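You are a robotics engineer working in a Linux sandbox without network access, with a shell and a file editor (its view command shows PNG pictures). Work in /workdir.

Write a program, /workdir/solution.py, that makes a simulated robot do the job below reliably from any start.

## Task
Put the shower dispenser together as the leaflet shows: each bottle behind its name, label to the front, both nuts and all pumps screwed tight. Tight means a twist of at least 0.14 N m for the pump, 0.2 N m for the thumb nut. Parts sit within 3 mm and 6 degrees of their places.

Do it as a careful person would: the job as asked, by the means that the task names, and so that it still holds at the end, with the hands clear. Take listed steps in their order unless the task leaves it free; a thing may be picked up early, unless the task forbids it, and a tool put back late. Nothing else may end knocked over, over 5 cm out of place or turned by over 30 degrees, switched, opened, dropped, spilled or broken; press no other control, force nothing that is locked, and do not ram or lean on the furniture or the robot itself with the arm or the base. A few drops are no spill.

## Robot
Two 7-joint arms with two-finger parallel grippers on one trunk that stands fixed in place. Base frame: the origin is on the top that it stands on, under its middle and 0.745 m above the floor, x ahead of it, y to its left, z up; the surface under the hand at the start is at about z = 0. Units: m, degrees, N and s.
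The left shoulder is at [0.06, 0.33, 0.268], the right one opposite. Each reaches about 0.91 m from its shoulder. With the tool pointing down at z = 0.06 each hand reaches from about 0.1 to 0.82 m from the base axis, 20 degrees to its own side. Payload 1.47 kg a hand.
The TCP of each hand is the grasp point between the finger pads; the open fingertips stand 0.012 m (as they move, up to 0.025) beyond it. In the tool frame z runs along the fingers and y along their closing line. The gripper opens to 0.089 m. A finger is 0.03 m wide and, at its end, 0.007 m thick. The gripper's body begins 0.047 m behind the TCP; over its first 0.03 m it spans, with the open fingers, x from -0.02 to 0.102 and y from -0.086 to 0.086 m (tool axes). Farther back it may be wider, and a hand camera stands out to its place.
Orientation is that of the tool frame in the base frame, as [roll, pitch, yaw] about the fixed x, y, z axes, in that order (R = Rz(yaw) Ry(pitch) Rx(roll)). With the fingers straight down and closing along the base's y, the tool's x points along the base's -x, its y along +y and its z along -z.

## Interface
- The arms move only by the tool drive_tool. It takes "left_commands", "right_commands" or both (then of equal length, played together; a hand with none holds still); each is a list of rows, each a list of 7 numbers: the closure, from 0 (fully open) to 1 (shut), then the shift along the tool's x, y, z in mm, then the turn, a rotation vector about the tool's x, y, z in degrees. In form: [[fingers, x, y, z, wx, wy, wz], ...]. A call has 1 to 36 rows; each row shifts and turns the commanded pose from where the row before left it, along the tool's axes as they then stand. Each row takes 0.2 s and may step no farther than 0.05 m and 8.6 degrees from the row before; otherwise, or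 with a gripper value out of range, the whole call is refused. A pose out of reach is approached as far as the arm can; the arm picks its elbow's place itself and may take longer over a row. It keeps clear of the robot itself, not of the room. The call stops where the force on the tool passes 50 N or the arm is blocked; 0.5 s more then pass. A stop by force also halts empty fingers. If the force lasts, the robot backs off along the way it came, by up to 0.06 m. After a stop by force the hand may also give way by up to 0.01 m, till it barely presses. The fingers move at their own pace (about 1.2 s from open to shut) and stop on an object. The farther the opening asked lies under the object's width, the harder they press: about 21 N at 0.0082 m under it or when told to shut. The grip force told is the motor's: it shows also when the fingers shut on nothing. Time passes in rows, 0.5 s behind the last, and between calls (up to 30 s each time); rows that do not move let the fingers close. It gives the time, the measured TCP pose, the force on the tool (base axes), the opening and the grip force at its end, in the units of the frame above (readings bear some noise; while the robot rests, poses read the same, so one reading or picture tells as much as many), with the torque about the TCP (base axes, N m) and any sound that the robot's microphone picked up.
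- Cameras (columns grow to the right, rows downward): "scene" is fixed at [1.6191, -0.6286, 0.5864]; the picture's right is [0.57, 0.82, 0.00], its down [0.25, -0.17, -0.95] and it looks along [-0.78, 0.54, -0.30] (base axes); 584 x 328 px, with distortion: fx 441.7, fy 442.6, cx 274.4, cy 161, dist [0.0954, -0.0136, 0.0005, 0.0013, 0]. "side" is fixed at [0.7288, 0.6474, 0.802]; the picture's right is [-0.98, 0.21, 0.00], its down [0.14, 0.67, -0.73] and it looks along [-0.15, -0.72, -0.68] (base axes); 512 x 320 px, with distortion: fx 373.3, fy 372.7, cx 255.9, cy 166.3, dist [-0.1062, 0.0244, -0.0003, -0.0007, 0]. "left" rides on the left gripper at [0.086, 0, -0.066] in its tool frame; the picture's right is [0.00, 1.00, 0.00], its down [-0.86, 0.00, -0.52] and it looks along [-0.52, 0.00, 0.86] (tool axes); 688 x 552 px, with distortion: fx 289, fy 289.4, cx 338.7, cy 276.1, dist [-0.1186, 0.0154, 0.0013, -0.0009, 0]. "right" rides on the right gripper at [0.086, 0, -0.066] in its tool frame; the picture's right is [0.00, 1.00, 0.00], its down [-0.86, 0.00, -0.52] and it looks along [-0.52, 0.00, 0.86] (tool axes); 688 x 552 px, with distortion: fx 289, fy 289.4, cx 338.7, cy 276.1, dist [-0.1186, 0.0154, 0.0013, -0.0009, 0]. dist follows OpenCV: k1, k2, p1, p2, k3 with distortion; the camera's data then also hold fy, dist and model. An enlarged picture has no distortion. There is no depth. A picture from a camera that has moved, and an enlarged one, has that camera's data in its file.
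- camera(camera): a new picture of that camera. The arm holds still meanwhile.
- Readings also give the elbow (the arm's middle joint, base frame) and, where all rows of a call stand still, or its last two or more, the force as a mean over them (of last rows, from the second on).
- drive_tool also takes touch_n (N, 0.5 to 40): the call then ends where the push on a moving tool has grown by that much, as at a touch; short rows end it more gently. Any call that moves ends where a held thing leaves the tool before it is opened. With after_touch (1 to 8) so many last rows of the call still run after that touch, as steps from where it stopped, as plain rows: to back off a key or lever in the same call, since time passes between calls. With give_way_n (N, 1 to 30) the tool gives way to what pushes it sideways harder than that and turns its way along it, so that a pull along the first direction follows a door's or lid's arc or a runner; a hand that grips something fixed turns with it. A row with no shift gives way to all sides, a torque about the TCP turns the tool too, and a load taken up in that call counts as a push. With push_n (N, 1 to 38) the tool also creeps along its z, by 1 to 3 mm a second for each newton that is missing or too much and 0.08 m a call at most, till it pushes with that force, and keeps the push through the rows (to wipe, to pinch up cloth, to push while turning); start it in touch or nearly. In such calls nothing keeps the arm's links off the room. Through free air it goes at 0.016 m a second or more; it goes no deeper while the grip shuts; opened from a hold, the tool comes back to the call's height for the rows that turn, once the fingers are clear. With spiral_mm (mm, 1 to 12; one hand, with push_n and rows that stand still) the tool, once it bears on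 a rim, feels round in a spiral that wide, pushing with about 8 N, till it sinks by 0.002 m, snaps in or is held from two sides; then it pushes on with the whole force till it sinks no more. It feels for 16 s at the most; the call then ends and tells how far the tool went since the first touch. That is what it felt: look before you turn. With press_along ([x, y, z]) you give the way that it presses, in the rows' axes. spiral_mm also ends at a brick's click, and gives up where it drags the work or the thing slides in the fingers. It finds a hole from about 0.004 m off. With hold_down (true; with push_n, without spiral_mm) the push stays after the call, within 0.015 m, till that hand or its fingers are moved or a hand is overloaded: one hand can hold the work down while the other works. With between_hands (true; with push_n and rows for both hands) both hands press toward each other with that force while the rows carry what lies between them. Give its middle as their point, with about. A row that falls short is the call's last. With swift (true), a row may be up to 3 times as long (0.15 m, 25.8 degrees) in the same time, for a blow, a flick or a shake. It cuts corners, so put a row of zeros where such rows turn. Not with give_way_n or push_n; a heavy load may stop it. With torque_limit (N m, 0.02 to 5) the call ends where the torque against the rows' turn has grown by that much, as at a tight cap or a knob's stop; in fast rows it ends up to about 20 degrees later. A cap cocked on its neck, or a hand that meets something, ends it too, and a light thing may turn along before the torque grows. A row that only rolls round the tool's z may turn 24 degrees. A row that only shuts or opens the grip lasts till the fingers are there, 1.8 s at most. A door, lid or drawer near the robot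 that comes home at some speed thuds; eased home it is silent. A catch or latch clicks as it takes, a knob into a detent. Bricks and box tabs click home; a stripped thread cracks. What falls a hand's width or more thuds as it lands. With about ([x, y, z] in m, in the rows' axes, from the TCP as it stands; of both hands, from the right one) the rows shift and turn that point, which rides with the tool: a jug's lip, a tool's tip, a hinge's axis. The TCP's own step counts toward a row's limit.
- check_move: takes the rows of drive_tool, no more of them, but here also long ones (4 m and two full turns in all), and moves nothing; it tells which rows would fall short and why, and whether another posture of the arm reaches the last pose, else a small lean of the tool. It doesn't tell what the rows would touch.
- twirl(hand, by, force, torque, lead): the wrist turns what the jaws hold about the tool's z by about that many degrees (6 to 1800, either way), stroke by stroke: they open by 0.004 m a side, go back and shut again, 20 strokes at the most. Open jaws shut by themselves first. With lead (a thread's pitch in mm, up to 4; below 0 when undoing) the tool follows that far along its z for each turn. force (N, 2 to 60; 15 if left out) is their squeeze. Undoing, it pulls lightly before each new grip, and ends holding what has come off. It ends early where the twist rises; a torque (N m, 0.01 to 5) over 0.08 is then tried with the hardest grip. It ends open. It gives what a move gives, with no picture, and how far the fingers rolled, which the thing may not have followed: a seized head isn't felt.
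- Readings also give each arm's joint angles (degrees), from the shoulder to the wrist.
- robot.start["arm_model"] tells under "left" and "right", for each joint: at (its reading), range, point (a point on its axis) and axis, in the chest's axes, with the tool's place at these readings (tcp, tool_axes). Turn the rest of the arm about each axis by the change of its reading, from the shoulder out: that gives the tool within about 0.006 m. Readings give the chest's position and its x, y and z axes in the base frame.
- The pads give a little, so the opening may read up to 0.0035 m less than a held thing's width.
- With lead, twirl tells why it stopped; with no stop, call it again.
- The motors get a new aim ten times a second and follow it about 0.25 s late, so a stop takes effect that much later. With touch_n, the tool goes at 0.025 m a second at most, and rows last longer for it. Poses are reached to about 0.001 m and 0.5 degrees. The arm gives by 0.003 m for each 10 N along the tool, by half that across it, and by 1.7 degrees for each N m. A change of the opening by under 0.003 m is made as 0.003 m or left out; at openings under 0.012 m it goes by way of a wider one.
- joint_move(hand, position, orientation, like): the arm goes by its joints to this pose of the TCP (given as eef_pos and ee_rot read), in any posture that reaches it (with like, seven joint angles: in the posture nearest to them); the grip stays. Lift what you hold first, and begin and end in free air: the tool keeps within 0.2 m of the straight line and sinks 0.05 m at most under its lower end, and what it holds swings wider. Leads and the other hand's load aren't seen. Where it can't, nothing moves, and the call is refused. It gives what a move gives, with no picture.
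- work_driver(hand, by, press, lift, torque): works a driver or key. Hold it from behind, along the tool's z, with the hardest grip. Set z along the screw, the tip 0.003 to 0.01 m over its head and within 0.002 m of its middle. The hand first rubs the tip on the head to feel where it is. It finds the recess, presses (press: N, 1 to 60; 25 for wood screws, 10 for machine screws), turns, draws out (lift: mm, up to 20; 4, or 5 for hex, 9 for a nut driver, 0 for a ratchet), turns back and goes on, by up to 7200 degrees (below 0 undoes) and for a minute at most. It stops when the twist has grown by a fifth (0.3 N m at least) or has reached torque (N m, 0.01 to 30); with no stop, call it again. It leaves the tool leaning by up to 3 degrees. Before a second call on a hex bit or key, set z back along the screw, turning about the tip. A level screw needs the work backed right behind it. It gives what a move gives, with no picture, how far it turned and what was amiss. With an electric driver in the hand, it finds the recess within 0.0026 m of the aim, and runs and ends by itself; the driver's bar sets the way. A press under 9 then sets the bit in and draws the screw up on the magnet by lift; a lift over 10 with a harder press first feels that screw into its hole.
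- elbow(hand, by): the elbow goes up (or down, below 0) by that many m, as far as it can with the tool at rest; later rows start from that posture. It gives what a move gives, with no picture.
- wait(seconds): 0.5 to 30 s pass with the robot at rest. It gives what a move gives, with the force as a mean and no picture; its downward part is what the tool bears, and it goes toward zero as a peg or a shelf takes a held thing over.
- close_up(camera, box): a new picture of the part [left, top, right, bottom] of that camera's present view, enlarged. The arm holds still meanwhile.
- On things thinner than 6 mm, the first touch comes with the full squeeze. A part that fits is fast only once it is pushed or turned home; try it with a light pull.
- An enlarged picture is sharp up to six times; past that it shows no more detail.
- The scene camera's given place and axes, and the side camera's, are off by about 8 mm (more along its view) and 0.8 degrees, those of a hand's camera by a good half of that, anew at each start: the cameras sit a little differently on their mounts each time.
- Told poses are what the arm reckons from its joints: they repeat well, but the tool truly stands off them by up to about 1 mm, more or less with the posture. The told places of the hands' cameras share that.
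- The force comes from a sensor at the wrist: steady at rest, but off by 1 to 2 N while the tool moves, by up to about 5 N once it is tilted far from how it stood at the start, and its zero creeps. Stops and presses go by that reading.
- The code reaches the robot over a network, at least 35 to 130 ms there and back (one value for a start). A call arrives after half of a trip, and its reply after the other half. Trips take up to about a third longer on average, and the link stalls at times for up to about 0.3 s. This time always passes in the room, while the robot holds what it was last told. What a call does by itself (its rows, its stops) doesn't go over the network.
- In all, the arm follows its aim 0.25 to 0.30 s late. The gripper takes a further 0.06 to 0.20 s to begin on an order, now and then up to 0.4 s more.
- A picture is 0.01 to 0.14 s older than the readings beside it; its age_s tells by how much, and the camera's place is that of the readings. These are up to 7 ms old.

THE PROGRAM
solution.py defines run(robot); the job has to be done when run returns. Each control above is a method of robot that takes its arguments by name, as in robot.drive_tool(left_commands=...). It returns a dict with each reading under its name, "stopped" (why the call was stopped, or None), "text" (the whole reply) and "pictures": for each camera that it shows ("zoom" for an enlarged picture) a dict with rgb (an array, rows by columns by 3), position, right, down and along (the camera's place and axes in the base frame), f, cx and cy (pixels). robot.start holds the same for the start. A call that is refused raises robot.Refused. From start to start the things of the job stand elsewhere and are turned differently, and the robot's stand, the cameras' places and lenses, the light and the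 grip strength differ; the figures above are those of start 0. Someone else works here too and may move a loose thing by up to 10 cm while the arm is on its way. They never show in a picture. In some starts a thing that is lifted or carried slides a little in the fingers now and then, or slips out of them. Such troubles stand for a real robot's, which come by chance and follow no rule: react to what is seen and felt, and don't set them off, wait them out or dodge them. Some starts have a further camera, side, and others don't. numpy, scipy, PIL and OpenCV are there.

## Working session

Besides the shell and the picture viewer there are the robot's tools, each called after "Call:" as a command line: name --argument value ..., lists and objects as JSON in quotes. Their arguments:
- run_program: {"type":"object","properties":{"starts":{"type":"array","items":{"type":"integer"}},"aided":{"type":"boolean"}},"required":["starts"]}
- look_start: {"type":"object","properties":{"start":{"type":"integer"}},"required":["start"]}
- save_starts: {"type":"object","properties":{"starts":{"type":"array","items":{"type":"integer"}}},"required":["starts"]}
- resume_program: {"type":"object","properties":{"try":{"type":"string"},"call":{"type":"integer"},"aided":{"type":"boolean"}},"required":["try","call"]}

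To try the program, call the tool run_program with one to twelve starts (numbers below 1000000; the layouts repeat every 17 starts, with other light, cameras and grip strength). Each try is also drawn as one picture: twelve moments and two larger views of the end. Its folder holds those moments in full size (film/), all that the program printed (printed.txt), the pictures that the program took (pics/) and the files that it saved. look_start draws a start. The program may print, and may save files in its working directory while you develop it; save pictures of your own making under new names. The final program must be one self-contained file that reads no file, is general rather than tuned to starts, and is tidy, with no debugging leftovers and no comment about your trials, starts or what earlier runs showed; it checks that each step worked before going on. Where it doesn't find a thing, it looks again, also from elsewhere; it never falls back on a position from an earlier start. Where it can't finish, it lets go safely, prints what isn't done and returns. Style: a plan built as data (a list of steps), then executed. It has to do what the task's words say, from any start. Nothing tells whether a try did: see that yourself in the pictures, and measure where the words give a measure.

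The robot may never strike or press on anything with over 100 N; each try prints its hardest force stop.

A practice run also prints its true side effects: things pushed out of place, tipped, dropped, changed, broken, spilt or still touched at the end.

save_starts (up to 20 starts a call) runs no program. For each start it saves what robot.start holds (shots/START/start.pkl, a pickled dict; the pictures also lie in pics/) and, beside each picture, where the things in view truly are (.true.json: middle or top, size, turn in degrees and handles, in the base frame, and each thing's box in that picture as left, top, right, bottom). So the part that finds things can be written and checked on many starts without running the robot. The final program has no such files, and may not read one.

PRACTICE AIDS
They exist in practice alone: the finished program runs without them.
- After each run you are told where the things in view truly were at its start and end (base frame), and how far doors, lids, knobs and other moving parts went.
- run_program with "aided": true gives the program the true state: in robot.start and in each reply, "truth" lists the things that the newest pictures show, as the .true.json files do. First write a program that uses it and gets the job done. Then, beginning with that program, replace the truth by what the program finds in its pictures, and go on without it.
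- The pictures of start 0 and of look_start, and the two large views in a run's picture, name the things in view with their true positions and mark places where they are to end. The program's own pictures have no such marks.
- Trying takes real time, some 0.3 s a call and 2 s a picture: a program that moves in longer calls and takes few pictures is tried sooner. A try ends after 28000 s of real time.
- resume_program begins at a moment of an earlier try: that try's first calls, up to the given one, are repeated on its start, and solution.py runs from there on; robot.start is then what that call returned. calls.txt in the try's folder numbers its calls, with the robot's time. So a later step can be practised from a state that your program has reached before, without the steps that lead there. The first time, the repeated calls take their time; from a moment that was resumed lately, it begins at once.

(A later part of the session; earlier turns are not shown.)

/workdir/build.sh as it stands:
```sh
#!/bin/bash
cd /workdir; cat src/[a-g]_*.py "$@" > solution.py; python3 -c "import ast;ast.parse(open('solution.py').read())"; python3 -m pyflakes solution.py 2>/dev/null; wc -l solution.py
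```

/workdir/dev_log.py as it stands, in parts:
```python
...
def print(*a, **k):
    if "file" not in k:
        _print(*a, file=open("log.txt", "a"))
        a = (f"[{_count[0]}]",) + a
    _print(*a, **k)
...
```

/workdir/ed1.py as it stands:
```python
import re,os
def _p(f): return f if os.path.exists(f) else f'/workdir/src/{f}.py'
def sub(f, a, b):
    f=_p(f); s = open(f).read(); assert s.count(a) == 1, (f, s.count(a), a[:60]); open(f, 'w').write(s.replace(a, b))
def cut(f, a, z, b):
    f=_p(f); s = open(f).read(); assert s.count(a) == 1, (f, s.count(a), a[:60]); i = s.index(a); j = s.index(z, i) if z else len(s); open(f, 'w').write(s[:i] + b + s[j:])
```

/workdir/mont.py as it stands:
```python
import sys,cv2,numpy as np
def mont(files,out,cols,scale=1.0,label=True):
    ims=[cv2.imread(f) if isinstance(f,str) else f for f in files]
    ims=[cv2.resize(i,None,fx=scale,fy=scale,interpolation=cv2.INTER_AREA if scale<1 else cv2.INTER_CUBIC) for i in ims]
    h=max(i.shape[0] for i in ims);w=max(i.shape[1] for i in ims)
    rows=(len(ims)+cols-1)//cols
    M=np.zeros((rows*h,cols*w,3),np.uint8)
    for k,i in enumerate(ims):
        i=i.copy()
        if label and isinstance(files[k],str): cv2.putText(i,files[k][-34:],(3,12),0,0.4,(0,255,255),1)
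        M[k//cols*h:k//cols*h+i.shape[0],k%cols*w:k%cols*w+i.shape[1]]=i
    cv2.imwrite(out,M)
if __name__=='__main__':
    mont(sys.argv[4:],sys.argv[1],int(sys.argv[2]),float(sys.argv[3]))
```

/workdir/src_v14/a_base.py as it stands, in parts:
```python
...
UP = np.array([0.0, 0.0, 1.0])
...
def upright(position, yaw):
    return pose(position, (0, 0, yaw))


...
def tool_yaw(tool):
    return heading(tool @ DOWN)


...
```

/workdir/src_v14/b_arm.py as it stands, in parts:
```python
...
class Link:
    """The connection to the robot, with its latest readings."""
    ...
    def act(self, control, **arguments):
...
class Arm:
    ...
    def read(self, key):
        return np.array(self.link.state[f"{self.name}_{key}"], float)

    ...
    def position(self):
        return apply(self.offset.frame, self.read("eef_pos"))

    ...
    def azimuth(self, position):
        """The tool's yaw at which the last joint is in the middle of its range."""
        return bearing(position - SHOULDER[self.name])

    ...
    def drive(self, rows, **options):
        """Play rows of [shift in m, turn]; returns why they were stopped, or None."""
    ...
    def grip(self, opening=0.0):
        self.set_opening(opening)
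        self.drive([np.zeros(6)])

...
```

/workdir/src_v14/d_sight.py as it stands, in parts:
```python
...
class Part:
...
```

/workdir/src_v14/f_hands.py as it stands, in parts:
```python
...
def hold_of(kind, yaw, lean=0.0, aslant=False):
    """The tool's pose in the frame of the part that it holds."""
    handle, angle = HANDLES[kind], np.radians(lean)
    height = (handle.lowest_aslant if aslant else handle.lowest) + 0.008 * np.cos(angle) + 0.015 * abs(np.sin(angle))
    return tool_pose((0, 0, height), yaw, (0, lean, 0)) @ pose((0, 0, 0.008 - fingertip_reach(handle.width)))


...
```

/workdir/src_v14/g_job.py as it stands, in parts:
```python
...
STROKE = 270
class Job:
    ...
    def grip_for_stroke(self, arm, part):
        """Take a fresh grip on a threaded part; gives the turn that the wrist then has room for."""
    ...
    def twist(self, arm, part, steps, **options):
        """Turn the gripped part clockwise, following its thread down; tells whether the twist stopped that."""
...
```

Call:
run_program --starts '[160,161,162,163,164,165,166,167]'

```text
start 160: the program ran to its end; ended at 862 s after 416 calls; force stops 0; side effects: none; picture: runs/061_start160/film.png
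truly, at the start (base frame, m): shampoo bottle middle [0.56, -0.238, 0.075], turned 96.0 degrees; shower gel bottle middle [0.47, -0.18, 0.075], turned 82.0 degrees; hand soap bottle middle [0.635, -0.255, 0.075], turned 107.0 degrees; locking bar middle [0.655, 0.02, 0.024], turned 90.0 degrees; pump middle [0.635, 0.297, 0.091], turned -180.0 degrees; pump middle [0.56, 0.297, 0.091], turned -180.0 degrees; pump middle [0.485, 0.297, 0.091], turned -180.0 degrees; thumb nut middle [0.65, 0.21, 0.017], turned 90.0 degrees; thumb nut middle [0.57, 0.21, 0.017], turned 90.0 degrees; shower dispenser leaflet middle [0.204, 0.009, 0.133], turned 92.0 degrees
truly, at the end (base frame, m): shampoo bottle middle [0.515, -0.05, 0.087], turned 88.0 degrees; shower gel bottle middle [0.515, 0.02, 0.087], turned 88.0 degrees; hand soap bottle middle [0.515, 0.09, 0.087], turned 88.0 degrees; locking bar middle [0.515, 0.02, 0.129], turned 90.0 degrees; pump middle [0.523, 0.09, 0.11], turned 91.0 degrees; pump middle [0.523, 0.02, 0.11], turned 90.0 degrees; pump middle [0.523, -0.05, 0.11], turned 92.0 degrees; thumb nut middle [0.515, -0.102, 0.14], turned 81.0 degrees; thumb nut middle [0.515, 0.142, 0.14], turned 114.0 degrees
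The dispenser is put together.

start 161: the program ran to its end; ended at 1052 s after 511 calls; force stops 0; side effects: none; picture: runs/061_start161/film.png
truly, at the start (base frame, m): shampoo bottle middle [0.56, -0.288, 0.075], turned 96.0 degrees; shower gel bottle middle [0.47, -0.23, 0.075], turned 82.0 degrees; hand soap bottle middle [0.655, -0.363, 0.075], turned -168.0 degrees; locking bar middle [0.655, -0.03, 0.024], turned 90.0 degrees; pump middle [0.635, 0.247, 0.091], turned -180.0 degrees; pump middle [0.56, 0.247, 0.091], turned -180.0 degrees; pump middle [0.485, 0.247, 0.091], turned -180.0 degrees; thumb nut middle [0.65, 0.16, 0.017], turned 90.0 degrees; thumb nut middle [0.57, 0.16, 0.017], turned 90.0 degrees; shower dispenser leaflet middle [0.218, 0.013, 0.133], turned 94.0 degrees; red t-shirt middle [0.54, 0.786, 0.028], its own corners (two of the hem, then the upper outer ends) [[0.603, 0.768, 0.002], [0.574, 0.855, 0.002], [0.544, 0.882, 0.001], [0.584, 0.704, 0.001]], the middle of its top edge [0.44, 0.807, 0.002], 20% lying open; dispenser holder middle [0.515, -0.03, 0.077], turned 90.0 degrees; beige work board middle [0.56, -0.03, 0.061], turned 90.0 degrees
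truly, at the end (base frame, m): shampoo bottle middle [0.515, -0.1, 0.087], turned 88.0 degrees; shower gel bottle middle [0.516, -0.03, 0.087], turned 88.0 degrees; hand soap bottle middle [0.515, 0.04, 0.087], turned 88.0 degrees; locking bar middle [0.515, -0.029, 0.129], turned 90.0 degrees; pump middle [0.523, 0.04, 0.11], turned 92.0 degrees; pump middle [0.522, -0.033, 0.11], turned 67.0 degrees; pump middle [0.523, -0.1, 0.11], turned 91.0 degrees; thumb nut middle [0.515, -0.152, 0.14], turned 75.0 degrees; thumb nut middle [0.516, 0.092, 0.14], turned 137.0 degrees; shower dispenser leaflet middle [0.218, 0.013, 0.133], turned 94.0 degrees
find the holder: the holder is not in sight
stand the shampoo bottle behind its name: the right hand did not arrive (stopped in row 4 (right hand): the held thing left the tool; the commanded pose is now the measured one)
stand the shampoo bottle behind its name: the right hand did not arrive (stopped in row 4 (right hand): the held thing left the tool; the commanded pose is now the measured one)
set thumb nut 1 on its thread: the fingers did not close on the thumb nut 1
The dispenser is put together.

start 162: the program ran to its end; ended at 886 s after 433 calls; force stops 0; side effects: none; picture: runs/061_start162/film.png
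truly, at the start (base frame, m): shampoo bottle middle [0.51, -0.238, 0.075], turned 96.0 degrees; shower gel bottle middle [0.42, -0.18, 0.075], turned 82.0 degrees; hand soap bottle middle [0.6, -0.296, 0.075], turned 94.0 degrees; locking bar middle [0.605, 0.02, 0.024], turned 90.0 degrees; pump middle [0.585, 0.297, 0.091], turned -180.0 degrees; pump middle [0.51, 0.297, 0.091], turned -180.0 degrees; pump middle [0.435, 0.297, 0.091], turned -180.0 degrees; thumb nut middle [0.6, 0.21, 0.017], turned 90.0 degrees; thumb nut middle [0.52, 0.21, 0.017], turned 90.0 degrees; shower dispenser leaflet middle [0.197, 0.035, 0.133], turned 94.0 degrees; dispenser holder middle [0.465, 0.02, 0.077], turned 90.0 degrees; beige work board middle [0.51, 0.02, 0.061], turned 90.0 degrees
truly, at the end (base frame, m): shampoo bottle middle [0.465, -0.05, 0.087], turned 88.0 degrees; shower gel bottle middle [0.465, 0.02, 0.087], turned 88.0 degrees; hand soap bottle middle [0.465, 0.09, 0.087], turned 88.0 degrees; locking bar middle [0.466, 0.02, 0.129], turned 90.0 degrees; pump middle [0.473, 0.09, 0.11], turned 91.0 degrees; pump middle [0.473, 0.02, 0.11], turned 92.0 degrees; pump middle [0.473, -0.05, 0.11], turned 91.0 degrees; thumb nut middle [0.465, -0.102, 0.14], turned 71.0 degrees; thumb nut middle [0.465, 0.142, 0.14], turned 87.0 degrees; shower dispenser leaflet middle [0.199, 0.036, 0.133], turned 93.0 degrees
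The dispenser is put together.

start 163: the program ran to its end; ended at 853 s after 407 calls; force stops 0; side effects: none; picture: runs/061_start163/film.png
truly, at the start (base frame, m): shampoo bottle middle [0.517, -0.303, 0.075], turned -30.0 degrees; shower gel bottle middle [0.42, -0.23, 0.075], turned 82.0 degrees; hand soap bottle middle [0.614, -0.325, 0.075], turned -132.0 degrees; locking bar middle [0.605, -0.03, 0.024], turned 90.0 degrees; pump middle [0.585, 0.247, 0.091], turned -180.0 degrees; pump middle [0.51, 0.247, 0.091], turned -180.0 degrees; pump middle [0.435, 0.247, 0.091], turned -180.0 degrees; thumb nut middle [0.597, 0.179, 0.017], turned 99.0 degrees; thumb nut middle [0.538, 0.163, 0.017], turned 162.0 degrees; dispenser holder middle [0.465, -0.03, 0.077], turned 90.0 degrees; shower dispenser leaflet middle [0.193, 0.028, 0.133], turned 82.0 degrees; beige work board middle [0.51, -0.03, 0.061], turned 90.0 degrees
truly, at the end (base frame, m): shampoo bottle middle [0.464, -0.1, 0.087], turned 88.0 degrees; shower gel bottle middle [0.464, -0.03, 0.087], turned 88.0 degrees; hand soap bottle middle [0.465, 0.04, 0.087], turned 88.0 degrees; locking bar middle [0.464, -0.03, 0.129], turned 90.0 degrees; pump middle [0.472, 0.04, 0.11], turned 92.0 degrees; pump middle [0.472, -0.03, 0.11], turned 90.0 degrees; pump middle [0.472, -0.1, 0.11], turned 91.0 degrees; thumb nut middle [0.465, 0.092, 0.14], turned 113.0 degrees; thumb nut middle [0.464, -0.152, 0.14], turned -96.0 degrees; shower dispenser leaflet middle [0.193, 0.028, 0.133], turned 82.0 degrees
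The dispenser is put together.

start 164: the program ran to its end; ended at 924 s after 423 calls; force stops 0; side effects: none; picture: runs/061_start164/film.png
truly, at the start (base frame, m): shampoo bottle middle [0.542, -0.249, 0.075], turned 98.0 degrees; shower gel bottle middle [0.47, -0.18, 0.075], turned 82.0 degrees; hand soap bottle middle [0.666, -0.307, 0.075], turned 111.0 degrees; locking bar middle [0.655, 0.02, 0.024], turned 90.0 degrees; pump middle [0.635, 0.297, 0.091], turned -180.0 degrees; pump middle [0.56, 0.297, 0.091], turned -180.0 degrees; pump middle [0.485, 0.297, 0.091], turned -180.0 degrees; thumb nut middle [0.65, 0.21, 0.017], turned 90.0 degrees; thumb nut middle [0.57, 0.21, 0.017], turned 90.0 degrees; red t-shirt middle [0.54, 0.836, 0.028], its own corners (two of the hem, then the upper outer ends) [[0.603, 0.818, 0.002], [0.574, 0.905, 0.002], [0.544, 0.932, 0.001], [0.584, 0.754, 0.001]], the middle of its top edge [0.44, 0.857, 0.002], 20% lying open; shower dispenser leaflet middle [0.259, 0.072, 0.133], turned 99.0 degrees; dispenser holder middle [0.515, 0.02, 0.077], turned 90.0 degrees; beige work board middle [0.56, 0.02, 0.061], turned 90.0 degrees
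truly, at the end (base frame, m): shampoo bottle middle [0.515, -0.05, 0.087], turned 88.0 degrees; shower gel bottle middle [0.515, 0.02, 0.087], turned 88.0 degrees; hand soap bottle middle [0.515, 0.09, 0.087], turned 88.0 degrees; locking bar middle [0.514, 0.019, 0.129], turned 90.0 degrees; pump middle [0.522, 0.09, 0.11], turned 89.0 degrees; pump middle [0.522, 0.02, 0.11], turned 93.0 degrees; pump middle [0.522, -0.05, 0.11], turned 89.0 degrees; thumb nut middle [0.515, -0.102, 0.14], turned 74.0 degrees; thumb nut middle [0.515, 0.142, 0.14], turned 150.0 degrees; shower dispenser leaflet middle [0.259, 0.072, 0.133], turned 99.0 degrees
find the holder: the holder is not in sight
The dispenser is put together.

start 165: the program ran to its end; ended at 954 s after 463 calls; force stops 0; side effects: none; picture: runs/061_start165/film.png
truly, at the start (base frame, m): shampoo bottle middle [0.281, -0.181, 0.075], turned 78.0 degrees; shower gel bottle middle [0.243, -0.052, 0.075], turned 43.0 degrees; hand soap bottle middle [0.286, -0.28, 0.075], turned 49.0 degrees; locking bar middle [0.513, -0.06, 0.024], turned 45.0 degrees; pump middle [0.695, 0.15, 0.091], turned 135.0 degrees; pump middle [0.642, 0.203, 0.091], turned 135.0 degrees; pump middle [0.588, 0.256, 0.091], turned 135.0 degrees; thumb nut middle [0.643, 0.078, 0.017], turned 45.0 degrees; thumb nut middle [0.587, 0.134, 0.017], turned 45.0 degrees; shower dispenser leaflet middle [0.305, 0.327, 0.133], turned 42.0 degrees; dispenser holder middle [0.414, 0.039, 0.077], turned 45.0 degrees; beige work board middle [0.445, 0.007, 0.061], turned 45.0 degrees
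truly, at the end (base frame, m): shampoo bottle middle [0.364, -0.01, 0.087], turned 43.0 degrees; shower gel bottle middle [0.414, 0.039, 0.087], turned 43.0 degrees; hand soap bottle middle [0.463, 0.088, 0.087], turned 43.0 degrees; locking bar middle [0.414, 0.039, 0.129], turned 45.0 degrees; pump middle [0.469, 0.084, 0.11], turned 48.0 degrees; pump middle [0.419, 0.034, 0.11], turned 45.0 degrees; pump middle [0.369, -0.015, 0.11], turned 46.0 degrees; thumb nut middle [0.5, 0.125, 0.14], turned 60.0 degrees; thumb nut middle [0.327, -0.047, 0.14], turned 115.0 degrees; shower dispenser leaflet middle [0.305, 0.327, 0.133], turned 42.0 degrees
set thumb nut 2 on its thread: the fingers did not close on the thumb nut 2
The dispenser is put together.

start 166: the program ran to its end; ended at 509 s after 273 calls; force stops 0; side effects: none; picture: runs/061_start166/film.png
truly, at the start (base frame, m): shampoo bottle middle [0.56, -0.288, 0.075], turned 96.0 degrees; shower gel bottle middle [0.47, -0.23, 0.075], turned 82.0 degrees; hand soap bottle middle [0.645, -0.315, 0.075], turned -92.0 degrees; locking bar middle [0.655, -0.03, 0.024], turned 90.0 degrees; pump middle [0.635, 0.247, 0.091], turned -180.0 degrees; pump middle [0.56, 0.247, 0.091], turned -180.0 degrees; pump middle [0.485, 0.247, 0.091], turned -180.0 degrees; thumb nut middle [0.658, 0.16, 0.017], turned 86.0 degrees; thumb nut middle [0.57, 0.16, 0.017], turned 90.0 degrees; shower dispenser leaflet middle [0.238, 0.081, 0.133], turned 83.0 degrees; dispenser holder middle [0.515, -0.03, 0.077], turned 90.0 degrees; beige work board middle [0.56, -0.03, 0.061], turned 90.0 degrees
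truly, at the end (base frame, m): shampoo bottle middle [0.515, -0.1, 0.087], turned 90.0 degrees; shower gel bottle middle [0.514, -0.03, 0.087], turned 90.0 degrees; hand soap bottle middle [0.449, 0.043, 0.052], turned 90.0 degrees; locking bar middle [0.655, -0.03, 0.024], turned 90.0 degrees; pump middle [0.635, 0.247, 0.091], turned -180.0 degrees; pump middle [0.56, 0.247, 0.091], turned -180.0 degrees; pump middle [0.485, 0.247, 0.091], turned -180.0 degrees; thumb nut middle [0.658, 0.16, 0.017], turned 86.0 degrees; thumb nut middle [0.57, 0.16, 0.017], turned 90.0 degrees; shower dispenser leaflet middle [0.238, 0.081, 0.133], turned 83.0 degrees
stand the shampoo bottle behind its name: the right hand did not arrive (stopped in row 4 (right hand): the held thing left the tool; the commanded pose is now the measured one)
stand the hand soap bottle behind its name: the right hand did not arrive (stopped in row 35 (right hand): the held thing left the tool; the commanded pose is now the measured one)
stand the hand soap bottle behind its name: no hand can get the hand soap bottle to its place
stand the hand soap bottle behind its name: no hand can get the hand soap bottle to its place
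stand the hand soap bottle behind its name: no hand can get the hand soap bottle to its place
stand the hand soap bottle behind its name: no hand can get the hand soap bottle to its place
stand the hand soap bottle behind its name: no hand can get the hand soap bottle to its place
stand the hand soap bottle behind its name: no hand can get the hand soap bottle to its place
stand the hand soap bottle behind its name: no hand can get the hand soap bottle to its place
stand the hand soap bottle behind its name: no hand can get the hand soap bottle to its place
stand the hand soap bottle behind its name: no hand can get the hand soap bottle to its place
stand the hand soap bottle behind its name: no hand can get the hand soap bottle to its place
stand the hand soap bottle behind its name: no hand can get the hand soap bottle to its place
Not done: stand the hand soap bottle behind its name; lay the locking bar over the necks; set thumb nut 1 on its thread; screw thumb nut 1 tight; set thumb nut 2 on its thread; screw thumb nut 2 tight; set pump 1 on its thread; screw pump 1 tight; set pump 2 on its thread; screw pump 2 tight; set pump 3 on its thread; screw pump 3 tight; look the work over; clear the hands

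start 167: the program ran to its end; ended at 999 s after 499 calls; force stops 0; side effects: none; picture: runs/061_start167/film.png
truly, at the start (base frame, m): shampoo bottle middle [0.56, -0.288, 0.075], turned 96.0 degrees; shower gel bottle middle [0.47, -0.23, 0.075], turned 82.0 degrees; hand soap bottle middle [0.65, -0.346, 0.075], turned 94.0 degrees; locking bar middle [0.655, -0.03, 0.024], turned 90.0 degrees; pump middle [0.635, 0.247, 0.091], turned -180.0 degrees; pump middle [0.56, 0.247, 0.091], turned -180.0 degrees; pump middle [0.485, 0.247, 0.091], turned -180.0 degrees; thumb nut middle [0.65, 0.16, 0.017], turned 90.0 degrees; thumb nut middle [0.569, 0.142, 0.017], turned 69.0 degrees; shower dispenser leaflet middle [0.226, 0.042, 0.133], turned 95.0 degrees; dispenser holder middle [0.515, -0.03, 0.077], turned 90.0 degrees; red t-shirt middle [0.54, 0.786, 0.028], its own corners (two of the hem, then the upper outer ends) [[0.603, 0.768, 0.002], [0.574, 0.855, 0.002], [0.544, 0.882, 0.001], [0.584, 0.704, 0.001]], the middle of its top edge [0.44, 0.807, 0.002], 20% lying open; beige work board middle [0.56, -0.03, 0.061], turned 90.0 degrees
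truly, at the end (base frame, m): shampoo bottle middle [0.515, -0.1, 0.087], turned 88.0 degrees; shower gel bottle middle [0.515, -0.03, 0.087], turned 88.0 degrees; hand soap bottle middle [0.515, 0.04, 0.087], turned 88.0 degrees; locking bar middle [0.515, -0.03, 0.129], turned 90.0 degrees; pump middle [0.523, 0.04, 0.11], turned 91.0 degrees; pump middle [0.523, -0.03, 0.11], turned 91.0 degrees; pump middle [0.523, -0.1, 0.11], turned 91.0 degrees; thumb nut middle [0.515, 0.092, 0.14], turned 76.0 degrees; thumb nut middle [0.515, -0.152, 0.14], turned 71.0 degrees; shower dispenser leaflet middle [0.226, 0.042, 0.133], turned 95.0 degrees
set thumb nut 2 on its thread: the fingers did not close on the thumb nut 2
The dispenser is put together.
```

```bash
cd /workdir; ls runs/061_start166/pics | tail -8; ls runs/061_start166; grep -il "leaflet" v/* 2>/dev/null | head; ls v | head -50
```

```text
296_right.json
296_right.png
299_right.json
299_right.png
302_right.json
302_right.png
305_right.json
305_right.png
calls.txt
film
film.png
pics
printed.txt
solution.py
a.png
a0.txt
a1.txt
b.png
case_1_0.pk
case_1_1.pk
case_1_13.pk
case_1_15.pk
case_1_20.pk
case_1_30.pk
case_1_31.pk
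case_1_33.pk
case_1_37.pk
case_1_39.pk
case_1_4.pk
case_1_43.pk
case_1_49.pk
case_1_51.pk
case_1_55.pk
case_1_58.pk
case_1_59.pk
case_1_8.pk
case_1_9.pk
case_2_5.pk
insp.png
mc1.txt
mc2.txt
mc_bottle.txt
mc_nut.txt
mc_pump.txt
n1.txt
sol_planner.py
t88_0.txt
u.png
u1.png
```

View /workdir/runs/061_start166/film.png

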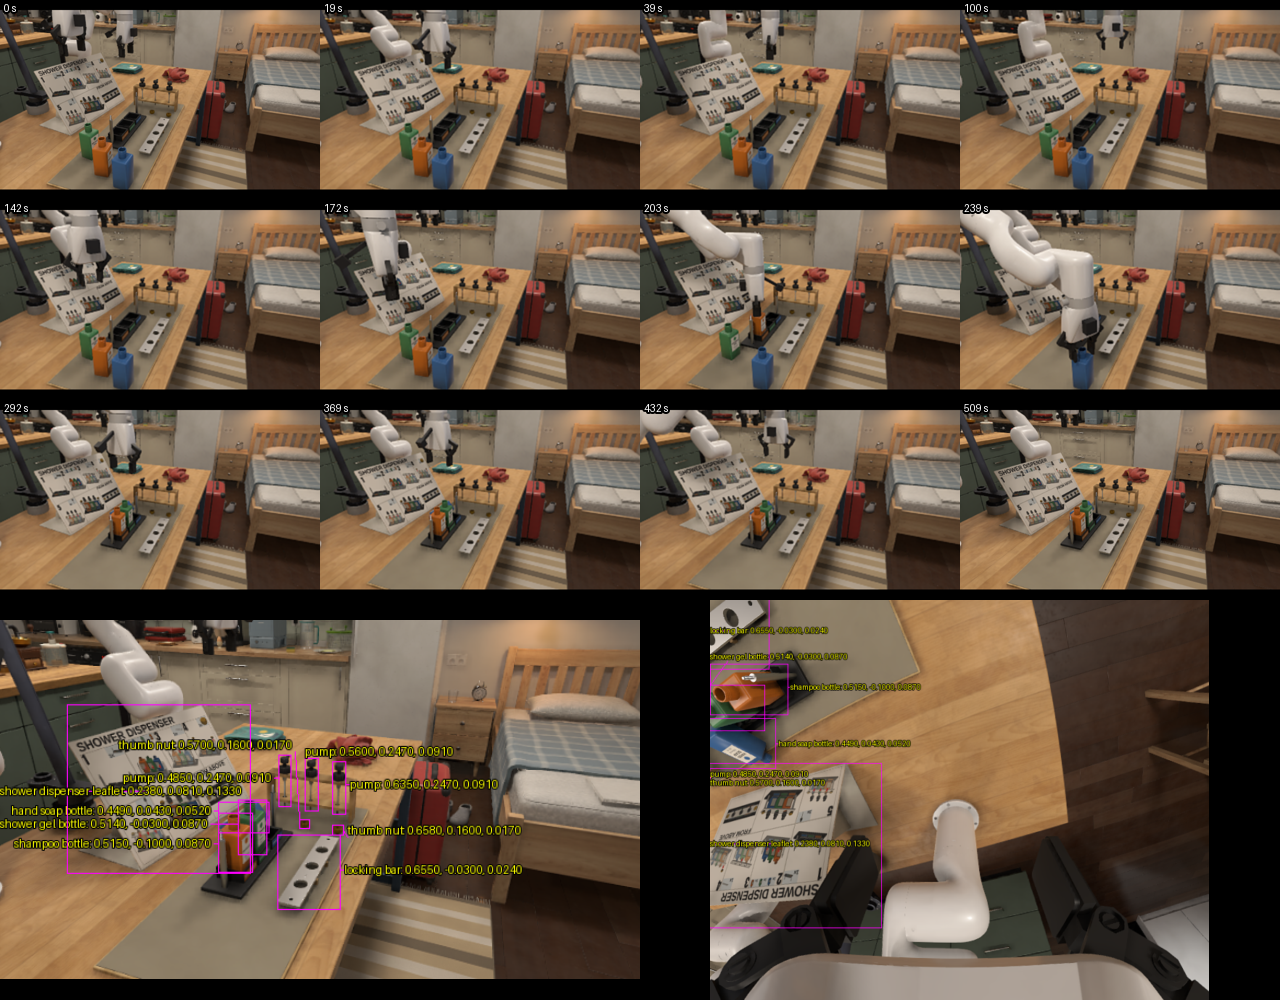

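```bash
cd /workdir && python3 - <<'E'
import cv2
from mont import mont
mont([cv2.imread(f'runs/061_start166/pics/{n}_right.png')[:420] for n in (296,299,302,305)],'v/u.png',2)
E
```

```text
(no output)
```

View /workdir/v/u.png

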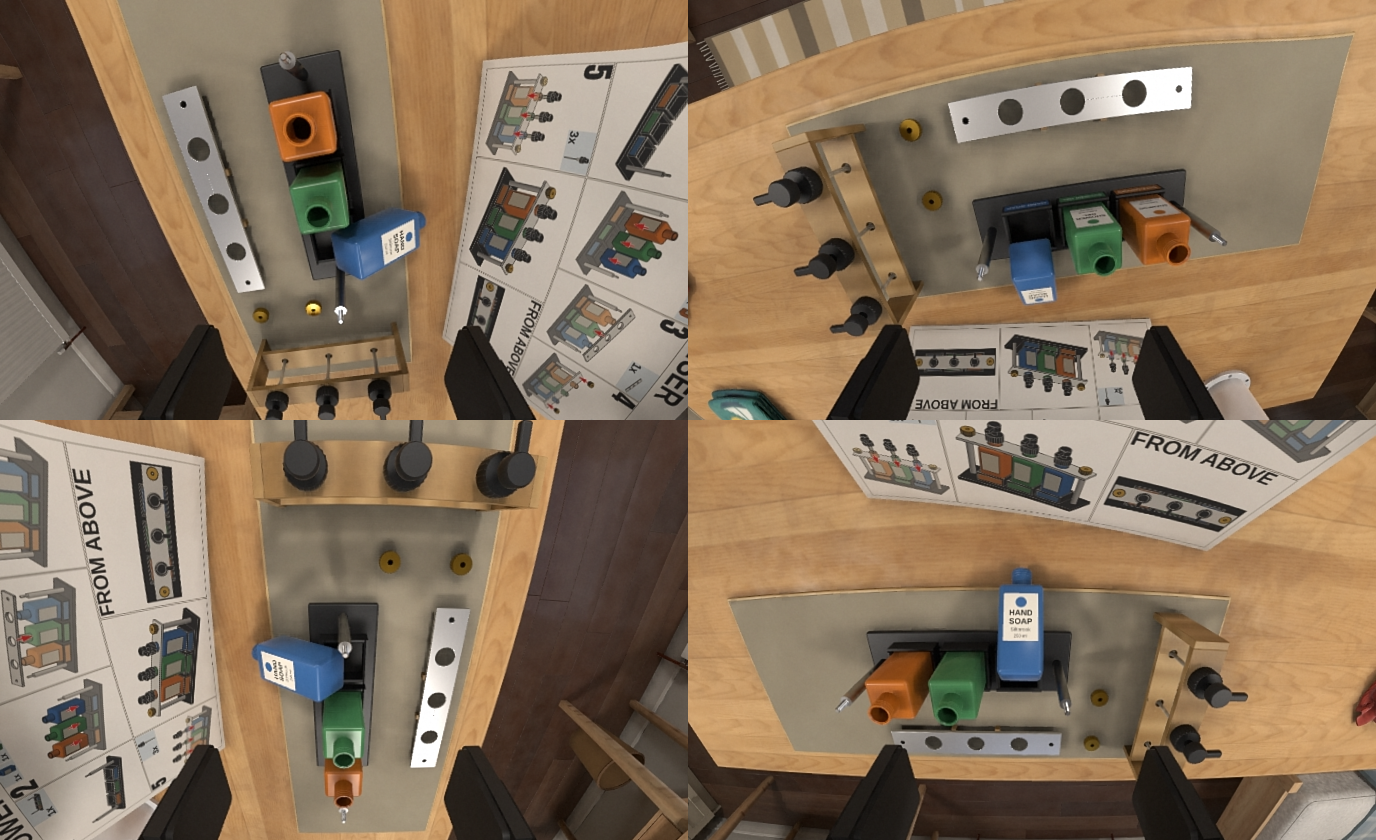

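```bash
cd /workdir && sed -n 26,60p t11.py; cat t40.py; tail -135 runs/061_start161/calls.txt | awk '{d=$2-p; p=$2; printf "%s:%s%.1f ", $1, substr($4,1,1), d; if ($4=="camera") printf "\n"}'
```

```text
    H=J.hands
    for i in range(7):
        t0=time.process_time(); g=H.best_grasp(p,J.bench.next_places(p))
        if g and not fallen(p):
            if verbose: print('    final',say(J,p,g))
            return i
        if not g or g.cost>EASY: g=H.shifting_grasp(p,g.cost-2 if g else np.inf) or g
        if verbose: print('   ',say(J,p,g),g and g.width,round(time.process_time()-t0),'s')
        if g is None and H.leeway<.006 and not J.bench.under_rack(p): H.leeway+=.003; continue
        if g is None: return -1
        p.frame=g.goal; H.leeway=0
    return -1
if __name__=='__main__':
  for run,name,c in [('026_start0','hand soap bottle',97),('026_start0','thumb nut 1',151),('026_start0','pump 1',283),('026_start3','shower gel bottle',93),('026_start3','thumb nut 1',158),('026_start3','pump 3',377),('026_start6','pump 2',258),('026_start8','thumb nut 2',186),('026_start8','pump 1',220),('026_start10','shampoo bottle',70),('026_start10','shower gel bottle',136),('026_start10','hand soap bottle',157),('026_start10','thumb nut 1',239)]:
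    R=Run(run); c=min(k for k in R.L if k>=c); J=job_at(R,c); p=J.bench.parts[name]
    print(run,name,(inverse(J.bench.holder.frame)@p.frame)[:3,3]*1000,round(tilt(p.frame))); chain(J,p)
"""MC: fallen parts.  args: seed count kind"""
from t39 import *
rng=np.random.default_rng(int(sys.argv[1])); res=[]; kind=sys.argv[3]
runs=['027_start33','027_start35','027_start40','033_start4','032_start7','027_start15','025_start22','025_start28','025_start29','025_start31']
RR={r:Run(r) for r in runs}; names=list(BOTTLES)+['locking bar']+list(NUTS)+list(PUMPS)
def case(i):
    R=RR[runs[i%len(runs)]]; J=job_at(R,R.tagged('take')[0]); B=J.bench; H=B.holder.frame
    name=rng.choice([n for n in names if B.parts[n].kind==kind]); p=B.parts[name]
    for n in names[:names.index(name)]:
        q=B.parts[n]; q.frame=raised(B.goal(q),-THREADS[q.kind].depth if q.kind in THREADS else 0); B.fitted.add(q)
    boxes=B.obstacles(p); way=(B.goal(p)-p.frame)[:2,3]
    for _ in range(500):
        xy=p.home[:2,3]+way*rng.uniform(0,.7)**2/.7+rng.normal(size=2)*{'bottle':.05,'nut':.035,'pump':.06}[kind]
        tip={'bottle':90,'pump':96,'nut':rng.choice([180,180,90,90,42,0])}[kind]; spin={'bottle':0,'nut':0,'pump':rng.choice([65,-65])}[kind]
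        f=pose(np.r_[xy,BOARD_TOP])@resting(kind,pose(turn=Rotation.from_euler('ZYZ',[rng.uniform(0,360),tip,spin],degrees=True).as_rotvec(degrees=True)))
        pts=apply(f,outline(kind)); pts[:,2]=np.maximum(pts[:,2],BOARD_TOP+.002)
        if clearance(pts,boxes)>.001 and apply(inverse(H),np.r_[xy,0])[0]<.24: break
    p.frame=f; return R,J,p,tip
if __name__=='__main__':
  for i in range(int(sys.argv[2])):
    R,J,p,tip=case(i); f=p.frame; H=J.bench.holder.frame; t0=time.process_time(); k=chain(J,p,False); res.append(k)
    if k<0:
        print(i,R.name,round(heading(H)),p.name,tip,(inverse(H)@f)[:2,3]*1000,'axis',round(wrap(bearing(f[:3,2])-heading(H))),'stuck at',(inverse(H)@p.frame)[:2,3]*1000,round(tilt(p.frame)),'under' if J.bench.under_rack(p) else '',round(time.process_time()-t0),'s',flush=True)
        if len(sys.argv)>4: picks(J,p,1)
  res=np.array(res); print('steps',np.bincount(res[res>=0]),'none',(res<0).mean())
377:d800.6 378:d1.3 379:d1.9 380:d2.6 381:d1.3 382:d1.7 383:d1.2 384:d1.3 385:d1.5 386:c0.1 
387:d1.9 388:j2.1 389:d1.1 390:j2.8 391:d1.7 392:c0.2 
393:d1.1 394:d3.9 395:d1.5 396:d2.7 397:d3.7 398:c0.2 
399:d1.2 400:d1.9 401:d3.1 402:c0.2 
403:d1.6 404:d1.6 405:d5.1 406:d1.4 407:d1.3 408:c0.1 
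409:d1.4 410:c0.1 
411:d1.4 412:d2.7 413:d1.2 414:d3.3 415:d1.3 416:d4.1 417:d2.6 418:d1.5 419:d2.7 420:d1.0 421:d4.2 422:d2.6 423:d1.6 424:d3.0 425:d1.3 426:d4.1 427:d2.6 428:d1.5 429:d5.5 430:d1.1 431:d4.1 432:d2.7 433:d1.5 434:d1.1 435:d1.3 436:d1.8 437:d2.7 438:d1.5 439:d1.7 440:d1.2 441:d1.4 442:d1.5 443:c0.2 
444:d1.7 445:j2.1 446:d1.7 447:c0.2 
448:d1.1 449:d3.7 450:d1.5 451:d2.6 452:d3.4 453:c0.1 
454:d1.2 455:d1.9 456:d3.1 457:c0.1 
458:d1.7 459:d2.0 460:d1.3 461:d1.3 462:c0.1 
463:d1.4 464:c0.2 
465:d1.3 466:d2.7 467:d1.5 468:d2.6 469:d1.3 470:d4.1 471:d2.6 472:d1.3 473:d2.7 474:d1.1 475:d4.1 476:d2.7 477:d1.4 478:d2.7 479:d1.1 480:d4.1 481:d2.7 482:d1.3 483:d5.0 484:d1.3 485:d4.1 486:d2.7 487:d1.4 488:d1.7 489:d1.3 490:d1.0 491:d1.5 492:c0.1 
493:d2.4 494:c0.2 
495:d1.1 496:j2.7 497:c0.1 
498:d1.3 499:j2.7 500:c0.1 
501:d1.1 502:j2.6 503:c0.2 
504:d1.2 505:j3.7 506:d1.9 507:j2.5 508:d1.7 509:c0.2 
510:d2.5 511:j2.6 
```

```bash
cd /workdir && ls dev_*.py; for r in 038 041; do d=$(ls -d runs/${r}_* | head -1); echo $d; sed -n '/==== dev only/,$p' $d/solution.py | sed '/^import json as _json/,$d' | head -70; head -30 $d/printed.txt | cut -c1-200; done; grep -n "spiral\|STEP.*pump\|turned" runs/037_start47/log.txt runs/037_start48/log.txt | cut -c1-170
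```

```text
dev_bar.py
dev_behind.py
dev_bottles.py
dev_drop.py
dev_exp1.py
dev_exp2.py
dev_exp3.py
dev_exp4.py
dev_exp5.py
dev_exp6.py
dev_log.py
dev_nopump.py
dev_noscrew.py
dev_nuttest.py
dev_rack.py
dev_stage.py
dev_truth_bench.py
runs/038_start47
start  [ 0.5168 -0.0301  0.1737] 12.8 F [0.3 0.3 0.8] M [-0.04  0.04  0.01]
    [([0.516, -0.03, 0.087], 90.0, 0), ([0.523, -0.031, 0.116], 87.0, 0)]
undo  [ 0.5168 -0.0297  0.1737] 32.5 F [0.2 0.2 0.1] M [-0.03  0.02  0.01]
    [([0.516, -0.03, 0.087], 90.0, 0), ([0.523, -0.029, 0.116], 106.0, 0)]
press True [ 0.5172 -0.0304  0.1739] 32.5 F [0.  0.6 0.4] M [-0.03  0.04  0.  ]
    [([0.516, -0.031, 0.087], 90.0, 0), ([0.523, -0.029, 0.116], 106.0, 0)]
undo  [ 0.5166 -0.0305  0.1741] 52.8 F [ 0.   0.4 -0.3] M [-0.05  0.01  0.  ]
    [([0.516, -0.031, 0.087], 90.0, 1), ([0.522, -0.027, 0.116], 127.0, 0)]
fwd  [ 0.5167 -0.0303  0.1738] 12.9 F [-0.9  1.1  0.3] M [0.1  0.06 0.02]
    [([0.516, -0.03, 0.087], 89.0, 1), ([0.523, -0.031, 0.116], 87.0, 0)]
undo  [ 0.5166 -0.0301  0.1742] 82.4 F [ 0.   0.2 -0.1] M [-0.01  0.03  0.  ]
    [([0.516, -0.031, 0.087], 91.0, 1), ([0.519, -0.025, 0.117], 156.0, 0)]
runs/041_start47
start None 0 0.1737 12.8 Fz 0.8 Mz 0.01 [90.0, 87.0]
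back None 0 0.1739 42.8 Fz 0.1 Mz 0.01 [90.0, 117.0]
stroke False 214 0.1725 -171.5 Fz 2.8 Mz 0.03 [90.0, -97.0]
stroke False 394 0.1698 -171.6 Fz 1.9 Mz 0.03 [90.0, 82.0]
stroke False 574 0.1679 -171.8 Fz 2.0 Mz 0.05 [90.0, -98.0]
stroke True 718 0.1668 -135.5 Fz 0.1 Mz 0.01 [89.0, 117.0]
runs/037_start47/log.txt:117:83 191 r drive 3 {'push_n': 4.0, 'spiral_mm': 3.0, 'press_along': [-0.0, -0.01, 1.0]} [0.5174, 0.0401, 0.1543] [179.2, 0.2, -30.3] F [0.5, 0.
runs/037_start47/log.txt:217:  # turned 2257
runs/037_start47/log.txt:287:  # turned 2254
runs/037_start47/log.txt:288:  # STEP set pump 1 on its thread
runs/037_start47/log.txt:315:  # STEP screw pump 1 tight
runs/037_start47/log.txt:358:  # turned 716
runs/037_start47/log.txt:359:  # STEP set pump 2 on its thread
runs/037_start47/log.txt:383:300 652 l drive 3 {'push_n': 4.0, 'spiral_mm': 4.0, 'press_along': [-0.0, -0.01, 1.0]} [0.5155, -0.0302, 0.1735] [179.5, 0.2, -2.0] F [0.1, 0
runs/037_start47/log.txt:389:  # STEP screw pump 2 tight
runs/037_start47/log.txt:423:  # turned 731
runs/037_start47/log.txt:424:  # STEP set pump 3 on its thread
runs/037_start47/log.txt:446:350 767 l drive 3 {'push_n': 4.0, 'spiral_mm': 4.0, 'press_along': [-0.01, 0.01, 1.0]} [0.515, 0.04, 0.1734] [179.4, -0.9, -2.3] F [0.6, 1.2,
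runs/037_start47/log.txt:452:  # STEP screw pump 3 tight
runs/037_start47/log.txt:486:  # turned 717
runs/037_start47/log.txt:511:real time 1783 cpu 51 turned [2257, 2254, 716, 731, 717]
runs/037_start48/log.txt:255:  # turned 2246
runs/037_start48/log.txt:329:  # turned 2254
runs/037_start48/log.txt:330:  # STEP set pump 1 on its thread
runs/037_start48/log.txt:357:  # STEP screw pump 1 tight
runs/037_start48/log.txt:400:  # turned 718
runs/037_start48/log.txt:401:  # STEP set pump 2 on its thread
runs/037_start48/log.txt:430:  # STEP screw pump 2 tight
runs/037_start48/log.txt:464:  # turned 715
runs/037_start48/log.txt:465:  # STEP set pump 3 on its thread
runs/037_start48/log.txt:492:  # STEP screw pump 3 tight
runs/037_start48/log.txt:526:  # turned 717
runs/037_start48/log.txt:551:real time 1625 cpu 55 turned [2246, 2254, 718, 715, 717]
```

```bash
cd /workdir && ls -d runs/03[89]* runs/04[01]*; for d in $(ls -d runs/039_* | head -1) $(ls -d runs/040_* | head -1); do echo == $d; sed -n '/^    print("The dispenser is put together/,$p' $d/solution.py | sed '/^import json as _json/,$d' | head -70; head -24 $d/printed.txt | cut -c1-200; done
```

```text
runs/038_start47
runs/039_start48
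runs/040_start47
runs/041_start47
== runs/039_start48
    print("The dispenser is put together.")

def run(robot):
    link = Link(robot); arm = Arm(link, "right"); arm.closure = 1.0
    def say(tag, r=None):
        t = link.act("camera", camera="right")["truth"]
        print(tag, (r or "")[:30], round(tool_yaw(arm.tool), 1), "Mz", arm.read("moment")[2], [x.get("yaw") for x in t if x["name"].startswith(("pump", "shampoo")) and abs(x["centre"][1] + 0.1) < 0.02])
    say("start")
    for k in range(12):
        say("fwd", arm.drive([np.array([0, 0, 0, 0, 0, 3.0])]))
    arm.grip(0.045); say("open")
start  29.0 Mz -0.01 [90.0, 107.0]
fwd  26.2 Mz 0.17 [88.0, 104.0]
fwd  23.5 Mz 0.17 [88.0, 101.0]
fwd  20.2 Mz 0.18 [88.0, 99.0]
fwd  17.3 Mz 0.2 [88.0, 97.0]
fwd  14.3 Mz 0.19 [88.0, 95.0]
fwd  11.5 Mz 0.19 [88.0, 95.0]
fwd  8.4 Mz 0.15 [88.0, 95.0]
fwd  5.3 Mz 0.23 [88.0, 95.0]
fwd  2.5 Mz 0.25 [88.0, 92.0]
fwd  -0.3 Mz 0.24 [88.0, 89.0]
fwd  -3.6 Mz 0.31 [88.0, 88.0]
fwd  -6.2 Mz 0.28 [88.0, 88.0]
open  -6.8 Mz -0.01 [88.0, 89.0]
== runs/040_start47
    print("The dispenser is put together.")

MODE = "press"
def run(robot):
    job = Job.__new__(Job); link = job.link = Link(robot); arm = Arm(link, "left"); arm.closure = 1.0
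    part = Part("pump 2", "pump", "black", upright((0.5167, -0.0303, 0.1731 - hold_of("pump", 0)[2, 3]), -2.3))
    def say(tag, r=None):
        t = link.act("camera", camera="left")["truth"]
        print(tag, r, round(part.screwed), arm.position[2], round(tool_yaw(arm.tool), 1), "Fz", arm.read("contact_force")[2], "Mz", arm.read("moment")[2], [x.get("yaw") for x in t if x["name"].startswith(("pump", "shower gel")) and abs(x["centre"][1] + 0.03) < 0.02])
    say("start")
    if MODE == "press":
        arm.drive([np.zeros(6)] * 5, push_n=5); say("pressed")
    room = 185
    for k in range(6):
        fast = int(np.clip(654 - part.screwed, 0, room) // 18)
        snug = job.twist(arm, part, [18] * fast + [4] * int((room - 18 * fast) // 4), torque_limit=0.12)
        say("stroke", snug)
        if snug: break
        room = job.grip_for_stroke(arm, part)
    arm.grip(0.045)
start None 0 0.1737 12.8 Fz 0.8 Mz 0.01 [90.0, 87.0]
pressed None 0 0.1738 12.8 Fz 4.9 Mz 0.01 [90.0, 87.0]
stroke False 184 0.1726 -171.2 Fz 7.5 Mz 0.04 [90.0, -97.0]
stroke False 364 0.1704 -171.4 Fz 0.8 Mz 0.04 [90.0, 83.0]
stroke False 544 0.1684 -171.2 Fz 2.4 Mz 0.04 [90.0, -97.0]
stroke True 717 0.1667 -164.1 Fz 0.1 Mz -0.11 [90.0, 90.0]
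```

```bash
cd /workdir && cat > dev_exp7.py <<'E'


MODE = "plain"
def run(robot):
    job = Job.__new__(Job); link = job.link = Link(robot)
    arm = min((Arm(link, n) for n in ("left", "right")), key=lambda a: a.position[2]); arm.closure = 1.0
    def say(tag, r=None):
        t = link.act("camera", camera=arm.name)["truth"]
        t = [x for x in t if x["name"].startswith(("pump", "shower gel")) and abs(x["centre"][1] + 0.03) < 0.02]
        print(tag, r, arm.position.round(4).tolist(), round(tool_yaw(arm.tool), 1), "F", arm.read("contact_force").tolist(), "Mz", arm.read("moment")[2], [(x["centre"], x.get("yaw"), x.get("tilt")) for x in t])
        return t[-1]
    t = say("start")
    part = Part("pump 2", "pump", "black", upright(arm.position - UP * hold_of("pump", 0)[2, 3], t["yaw"] - 90))
    if MODE == "press":
        arm.drive([np.zeros(6)] * 5, push_n=5); say("pressed")
    room = arm.yaw - arm.azimuth(arm.position) + STROKE / 2
    for k in range(6):
        fast = int(np.clip(654 - part.screwed, 0, room) // 18)
        snug = job.twist(arm, part, [18] * fast + [4] * int((room - 18 * fast) // 4), torque_limit=0.12)
        say(f"stroke {part.screwed:.0f}", snug)
        if snug: break
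        room = job.grip_for_stroke(arm, part)
    arm.grip(0.045)
E
./build.sh dev_exp7.py
```

```text
2102 solution.py
```

Call:
resume_program --try "061_start161" --call 413 --aided true

```text
start 161: the program ran to its end; ended at 916 s after 28 calls; force stops 0; side effects: none; picture: runs/062_start161/film.png
truly, at the start (base frame, m): shampoo bottle middle [0.56, -0.288, 0.075], turned 96.0 degrees; shower gel bottle middle [0.47, -0.23, 0.075], turned 82.0 degrees; hand soap bottle middle [0.655, -0.363, 0.075], turned -168.0 degrees; locking bar middle [0.655, -0.03, 0.024], turned 90.0 degrees; pump middle [0.635, 0.247, 0.091], turned -180.0 degrees; pump middle [0.56, 0.247, 0.091], turned -180.0 degrees; pump middle [0.485, 0.247, 0.091], turned -180.0 degrees; thumb nut middle [0.65, 0.16, 0.017], turned 90.0 degrees; thumb nut middle [0.57, 0.16, 0.017], turned 90.0 degrees; shower dispenser leaflet middle [0.218, 0.013, 0.133], turned 94.0 degrees; red t-shirt middle [0.54, 0.786, 0.028], its own corners (two of the hem, then the upper outer ends) [[0.603, 0.768, 0.002], [0.574, 0.855, 0.002], [0.544, 0.882, 0.001], [0.584, 0.704, 0.001]], the middle of its top edge [0.44, 0.807, 0.002], 20% lying open; dispenser holder middle [0.515, -0.03, 0.077], turned 90.0 degrees; beige work board middle [0.56, -0.03, 0.061], turned 90.0 degrees
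truly, at the end (base frame, m): shampoo bottle middle [0.515, -0.1, 0.087], turned 88.0 degrees; shower gel bottle middle [0.515, -0.03, 0.087], turned 91.0 degrees; hand soap bottle middle [0.515, 0.04, 0.087], turned 90.0 degrees; locking bar middle [0.515, -0.029, 0.129], turned 90.0 degrees; pump middle [0.635, 0.247, 0.091], turned 180.0 degrees; pump middle [0.523, -0.031, 0.11], turned 80.0 degrees; pump middle [0.523, -0.1, 0.11], turned 91.0 degrees; thumb nut middle [0.515, -0.152, 0.14], turned 75.0 degrees; thumb nut middle [0.515, 0.092, 0.14], turned 137.0 degrees; dispenser holder middle [0.515, -0.03, 0.077], turned 90.0 degrees; beige work board middle [0.56, -0.03, 0.061], turned 90.0 degrees; shower dispenser leaflet middle [0.218, 0.013, 0.133], turned 94.0 degrees
start None [0.5161, -0.0296, 0.1731] 12.2 F [0.5, 0.2, -0.1] Mz 0.02 [([0.515, -0.029, 0.087], 90.0, 0), ([0.522, -0.03, 0.116], 87.0, 0)]
stroke 184 False [0.516, -0.0294, 0.1721] -172.0 F [-0.3, -0.2, 2.4] Mz 0.04 [([0.517, -0.029, 0.087], 90.0, 1), ([0.51, -0.028, 0.115], -97.0, 1)]
stroke 364 False [0.5164, -0.0298, 0.1695] -172.2 F [1.1, -2.0, -0.1] Mz 0.03 [([0.516, -0.03, 0.087], 89.0, 1), ([0.524, -0.03, 0.113], 83.0, 1)]
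stroke 544 False [0.5163, -0.0301, 0.1682] -172.0 F [-0.3, -2.5, 0.1] Mz 0.04 [([0.516, -0.029, 0.087], 89.0, 1), ([0.509, -0.028, 0.112], -97.0, 1)]
stroke 724 False [0.5158, -0.0301, 0.1673] -172.1 F [-1.3, -1.2, -0.4] Mz 0.09 [([0.516, -0.03, 0.087], 88.0, 1), ([0.524, -0.03, 0.11], 84.0, 1)]
stroke 728 True [0.5165, -0.0292, 0.167] 3.9 F [0.6, 0.0, -0.1] Mz 0.02 [([0.515, -0.03, 0.087], 91.0, 0), ([0.523, -0.031, 0.11], 80.0, 0)]
```

```bash
cd /workdir && python3 - <<'E'
from ed1 import *
sub('dev_exp7.py','MODE = "plain"','MODE = "slow"')
sub('dev_exp7.py','''    for k in range(6):
''','''    if MODE == "slow":
        job.twist(arm, part, [1.5] * 8); room -= 12; say("slow")
    for k in range(6):
''')
sub('dev_exp7.py','''        say(f"stroke {part.screwed:.0f}", snug)
''','''        if k > 2: say(f"stroke {part.screwed:.0f}", snug)
''')
E
./build.sh dev_exp7.py
```

```text
2104 solution.py
```

Call:
resume_program --try "061_start161" --call 413 --aided true

```text
start 161: the program ran to its end; ended at 918 s after 27 calls; force stops 0; side effects: none; picture: runs/063_start161/film.png
truly, at the start (base frame, m): shampoo bottle middle [0.56, -0.288, 0.075], turned 96.0 degrees; shower gel bottle middle [0.47, -0.23, 0.075], turned 82.0 degrees; hand soap bottle middle [0.655, -0.363, 0.075], turned -168.0 degrees; locking bar middle [0.655, -0.03, 0.024], turned 90.0 degrees; pump middle [0.635, 0.247, 0.091], turned -180.0 degrees; pump middle [0.56, 0.247, 0.091], turned -180.0 degrees; pump middle [0.485, 0.247, 0.091], turned -180.0 degrees; thumb nut middle [0.65, 0.16, 0.017], turned 90.0 degrees; thumb nut middle [0.57, 0.16, 0.017], turned 90.0 degrees; shower dispenser leaflet middle [0.218, 0.013, 0.133], turned 94.0 degrees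; red t-shirt middle [0.54, 0.786, 0.028], its own corners (two of the hem, then the upper outer ends) [[0.603, 0.768, 0.002], [0.574, 0.855, 0.002], [0.544, 0.882, 0.001], [0.584, 0.704, 0.001]], the middle of its top edge [0.44, 0.807, 0.002], 20% lying open; dispenser holder middle [0.515, -0.03, 0.077], turned 90.0 degrees; beige work board middle [0.56, -0.03, 0.061], turned 90.0 degrees
truly, at the end (base frame, m): shampoo bottle middle [0.515, -0.1, 0.087], turned 88.0 degrees; shower gel bottle middle [0.515, -0.03, 0.087], turned 90.0 degrees; hand soap bottle middle [0.515, 0.04, 0.087], turned 90.0 degrees; locking bar middle [0.515, -0.029, 0.129], turned 90.0 degrees; pump middle [0.635, 0.247, 0.091], turned 180.0 degrees; pump middle [0.523, -0.031, 0.11], turned 81.0 degrees; pump middle [0.523, -0.1, 0.11], turned 91.0 degrees; thumb nut middle [0.515, -0.152, 0.14], turned 75.0 degrees; thumb nut middle [0.515, 0.092, 0.14], turned 137.0 degrees; dispenser holder middle [0.515, -0.03, 0.077], turned 90.0 degrees; beige work board middle [0.56, -0.03, 0.061], turned 90.0 degrees; shower dispenser leaflet middle [0.218, 0.013, 0.133], turned 94.0 degrees
start None [0.5161, -0.0296, 0.1731] 12.2 F [0.5, 0.2, -0.1] Mz 0.02 [([0.515, -0.029, 0.087], 90.0, 0), ([0.522, -0.03, 0.116], 87.0, 0)]
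slow None [0.5159, -0.0297, 0.1731] 0.4 F [0.5, 0.1, 0.0] Mz 0.01 [([0.515, -0.029, 0.087], 90.0, 0), ([0.522, -0.031, 0.116], 75.0, 0)]
stroke 722 False [0.5155, -0.0301, 0.1675] -170.2 F [0.3, -2.5, -0.2] Mz 0.1 [([0.516, -0.03, 0.087], 88.0, 1), ([0.524, -0.03, 0.11], 85.0, 1)]
stroke 727 True [0.5163, -0.0293, 0.1675] 5.0 F [0.9, 0.4, -0.1] Mz 0.0 [([0.516, -0.029, 0.087], 90.0, 0), ([0.523, -0.03, 0.11], 81.0, 0)]
```

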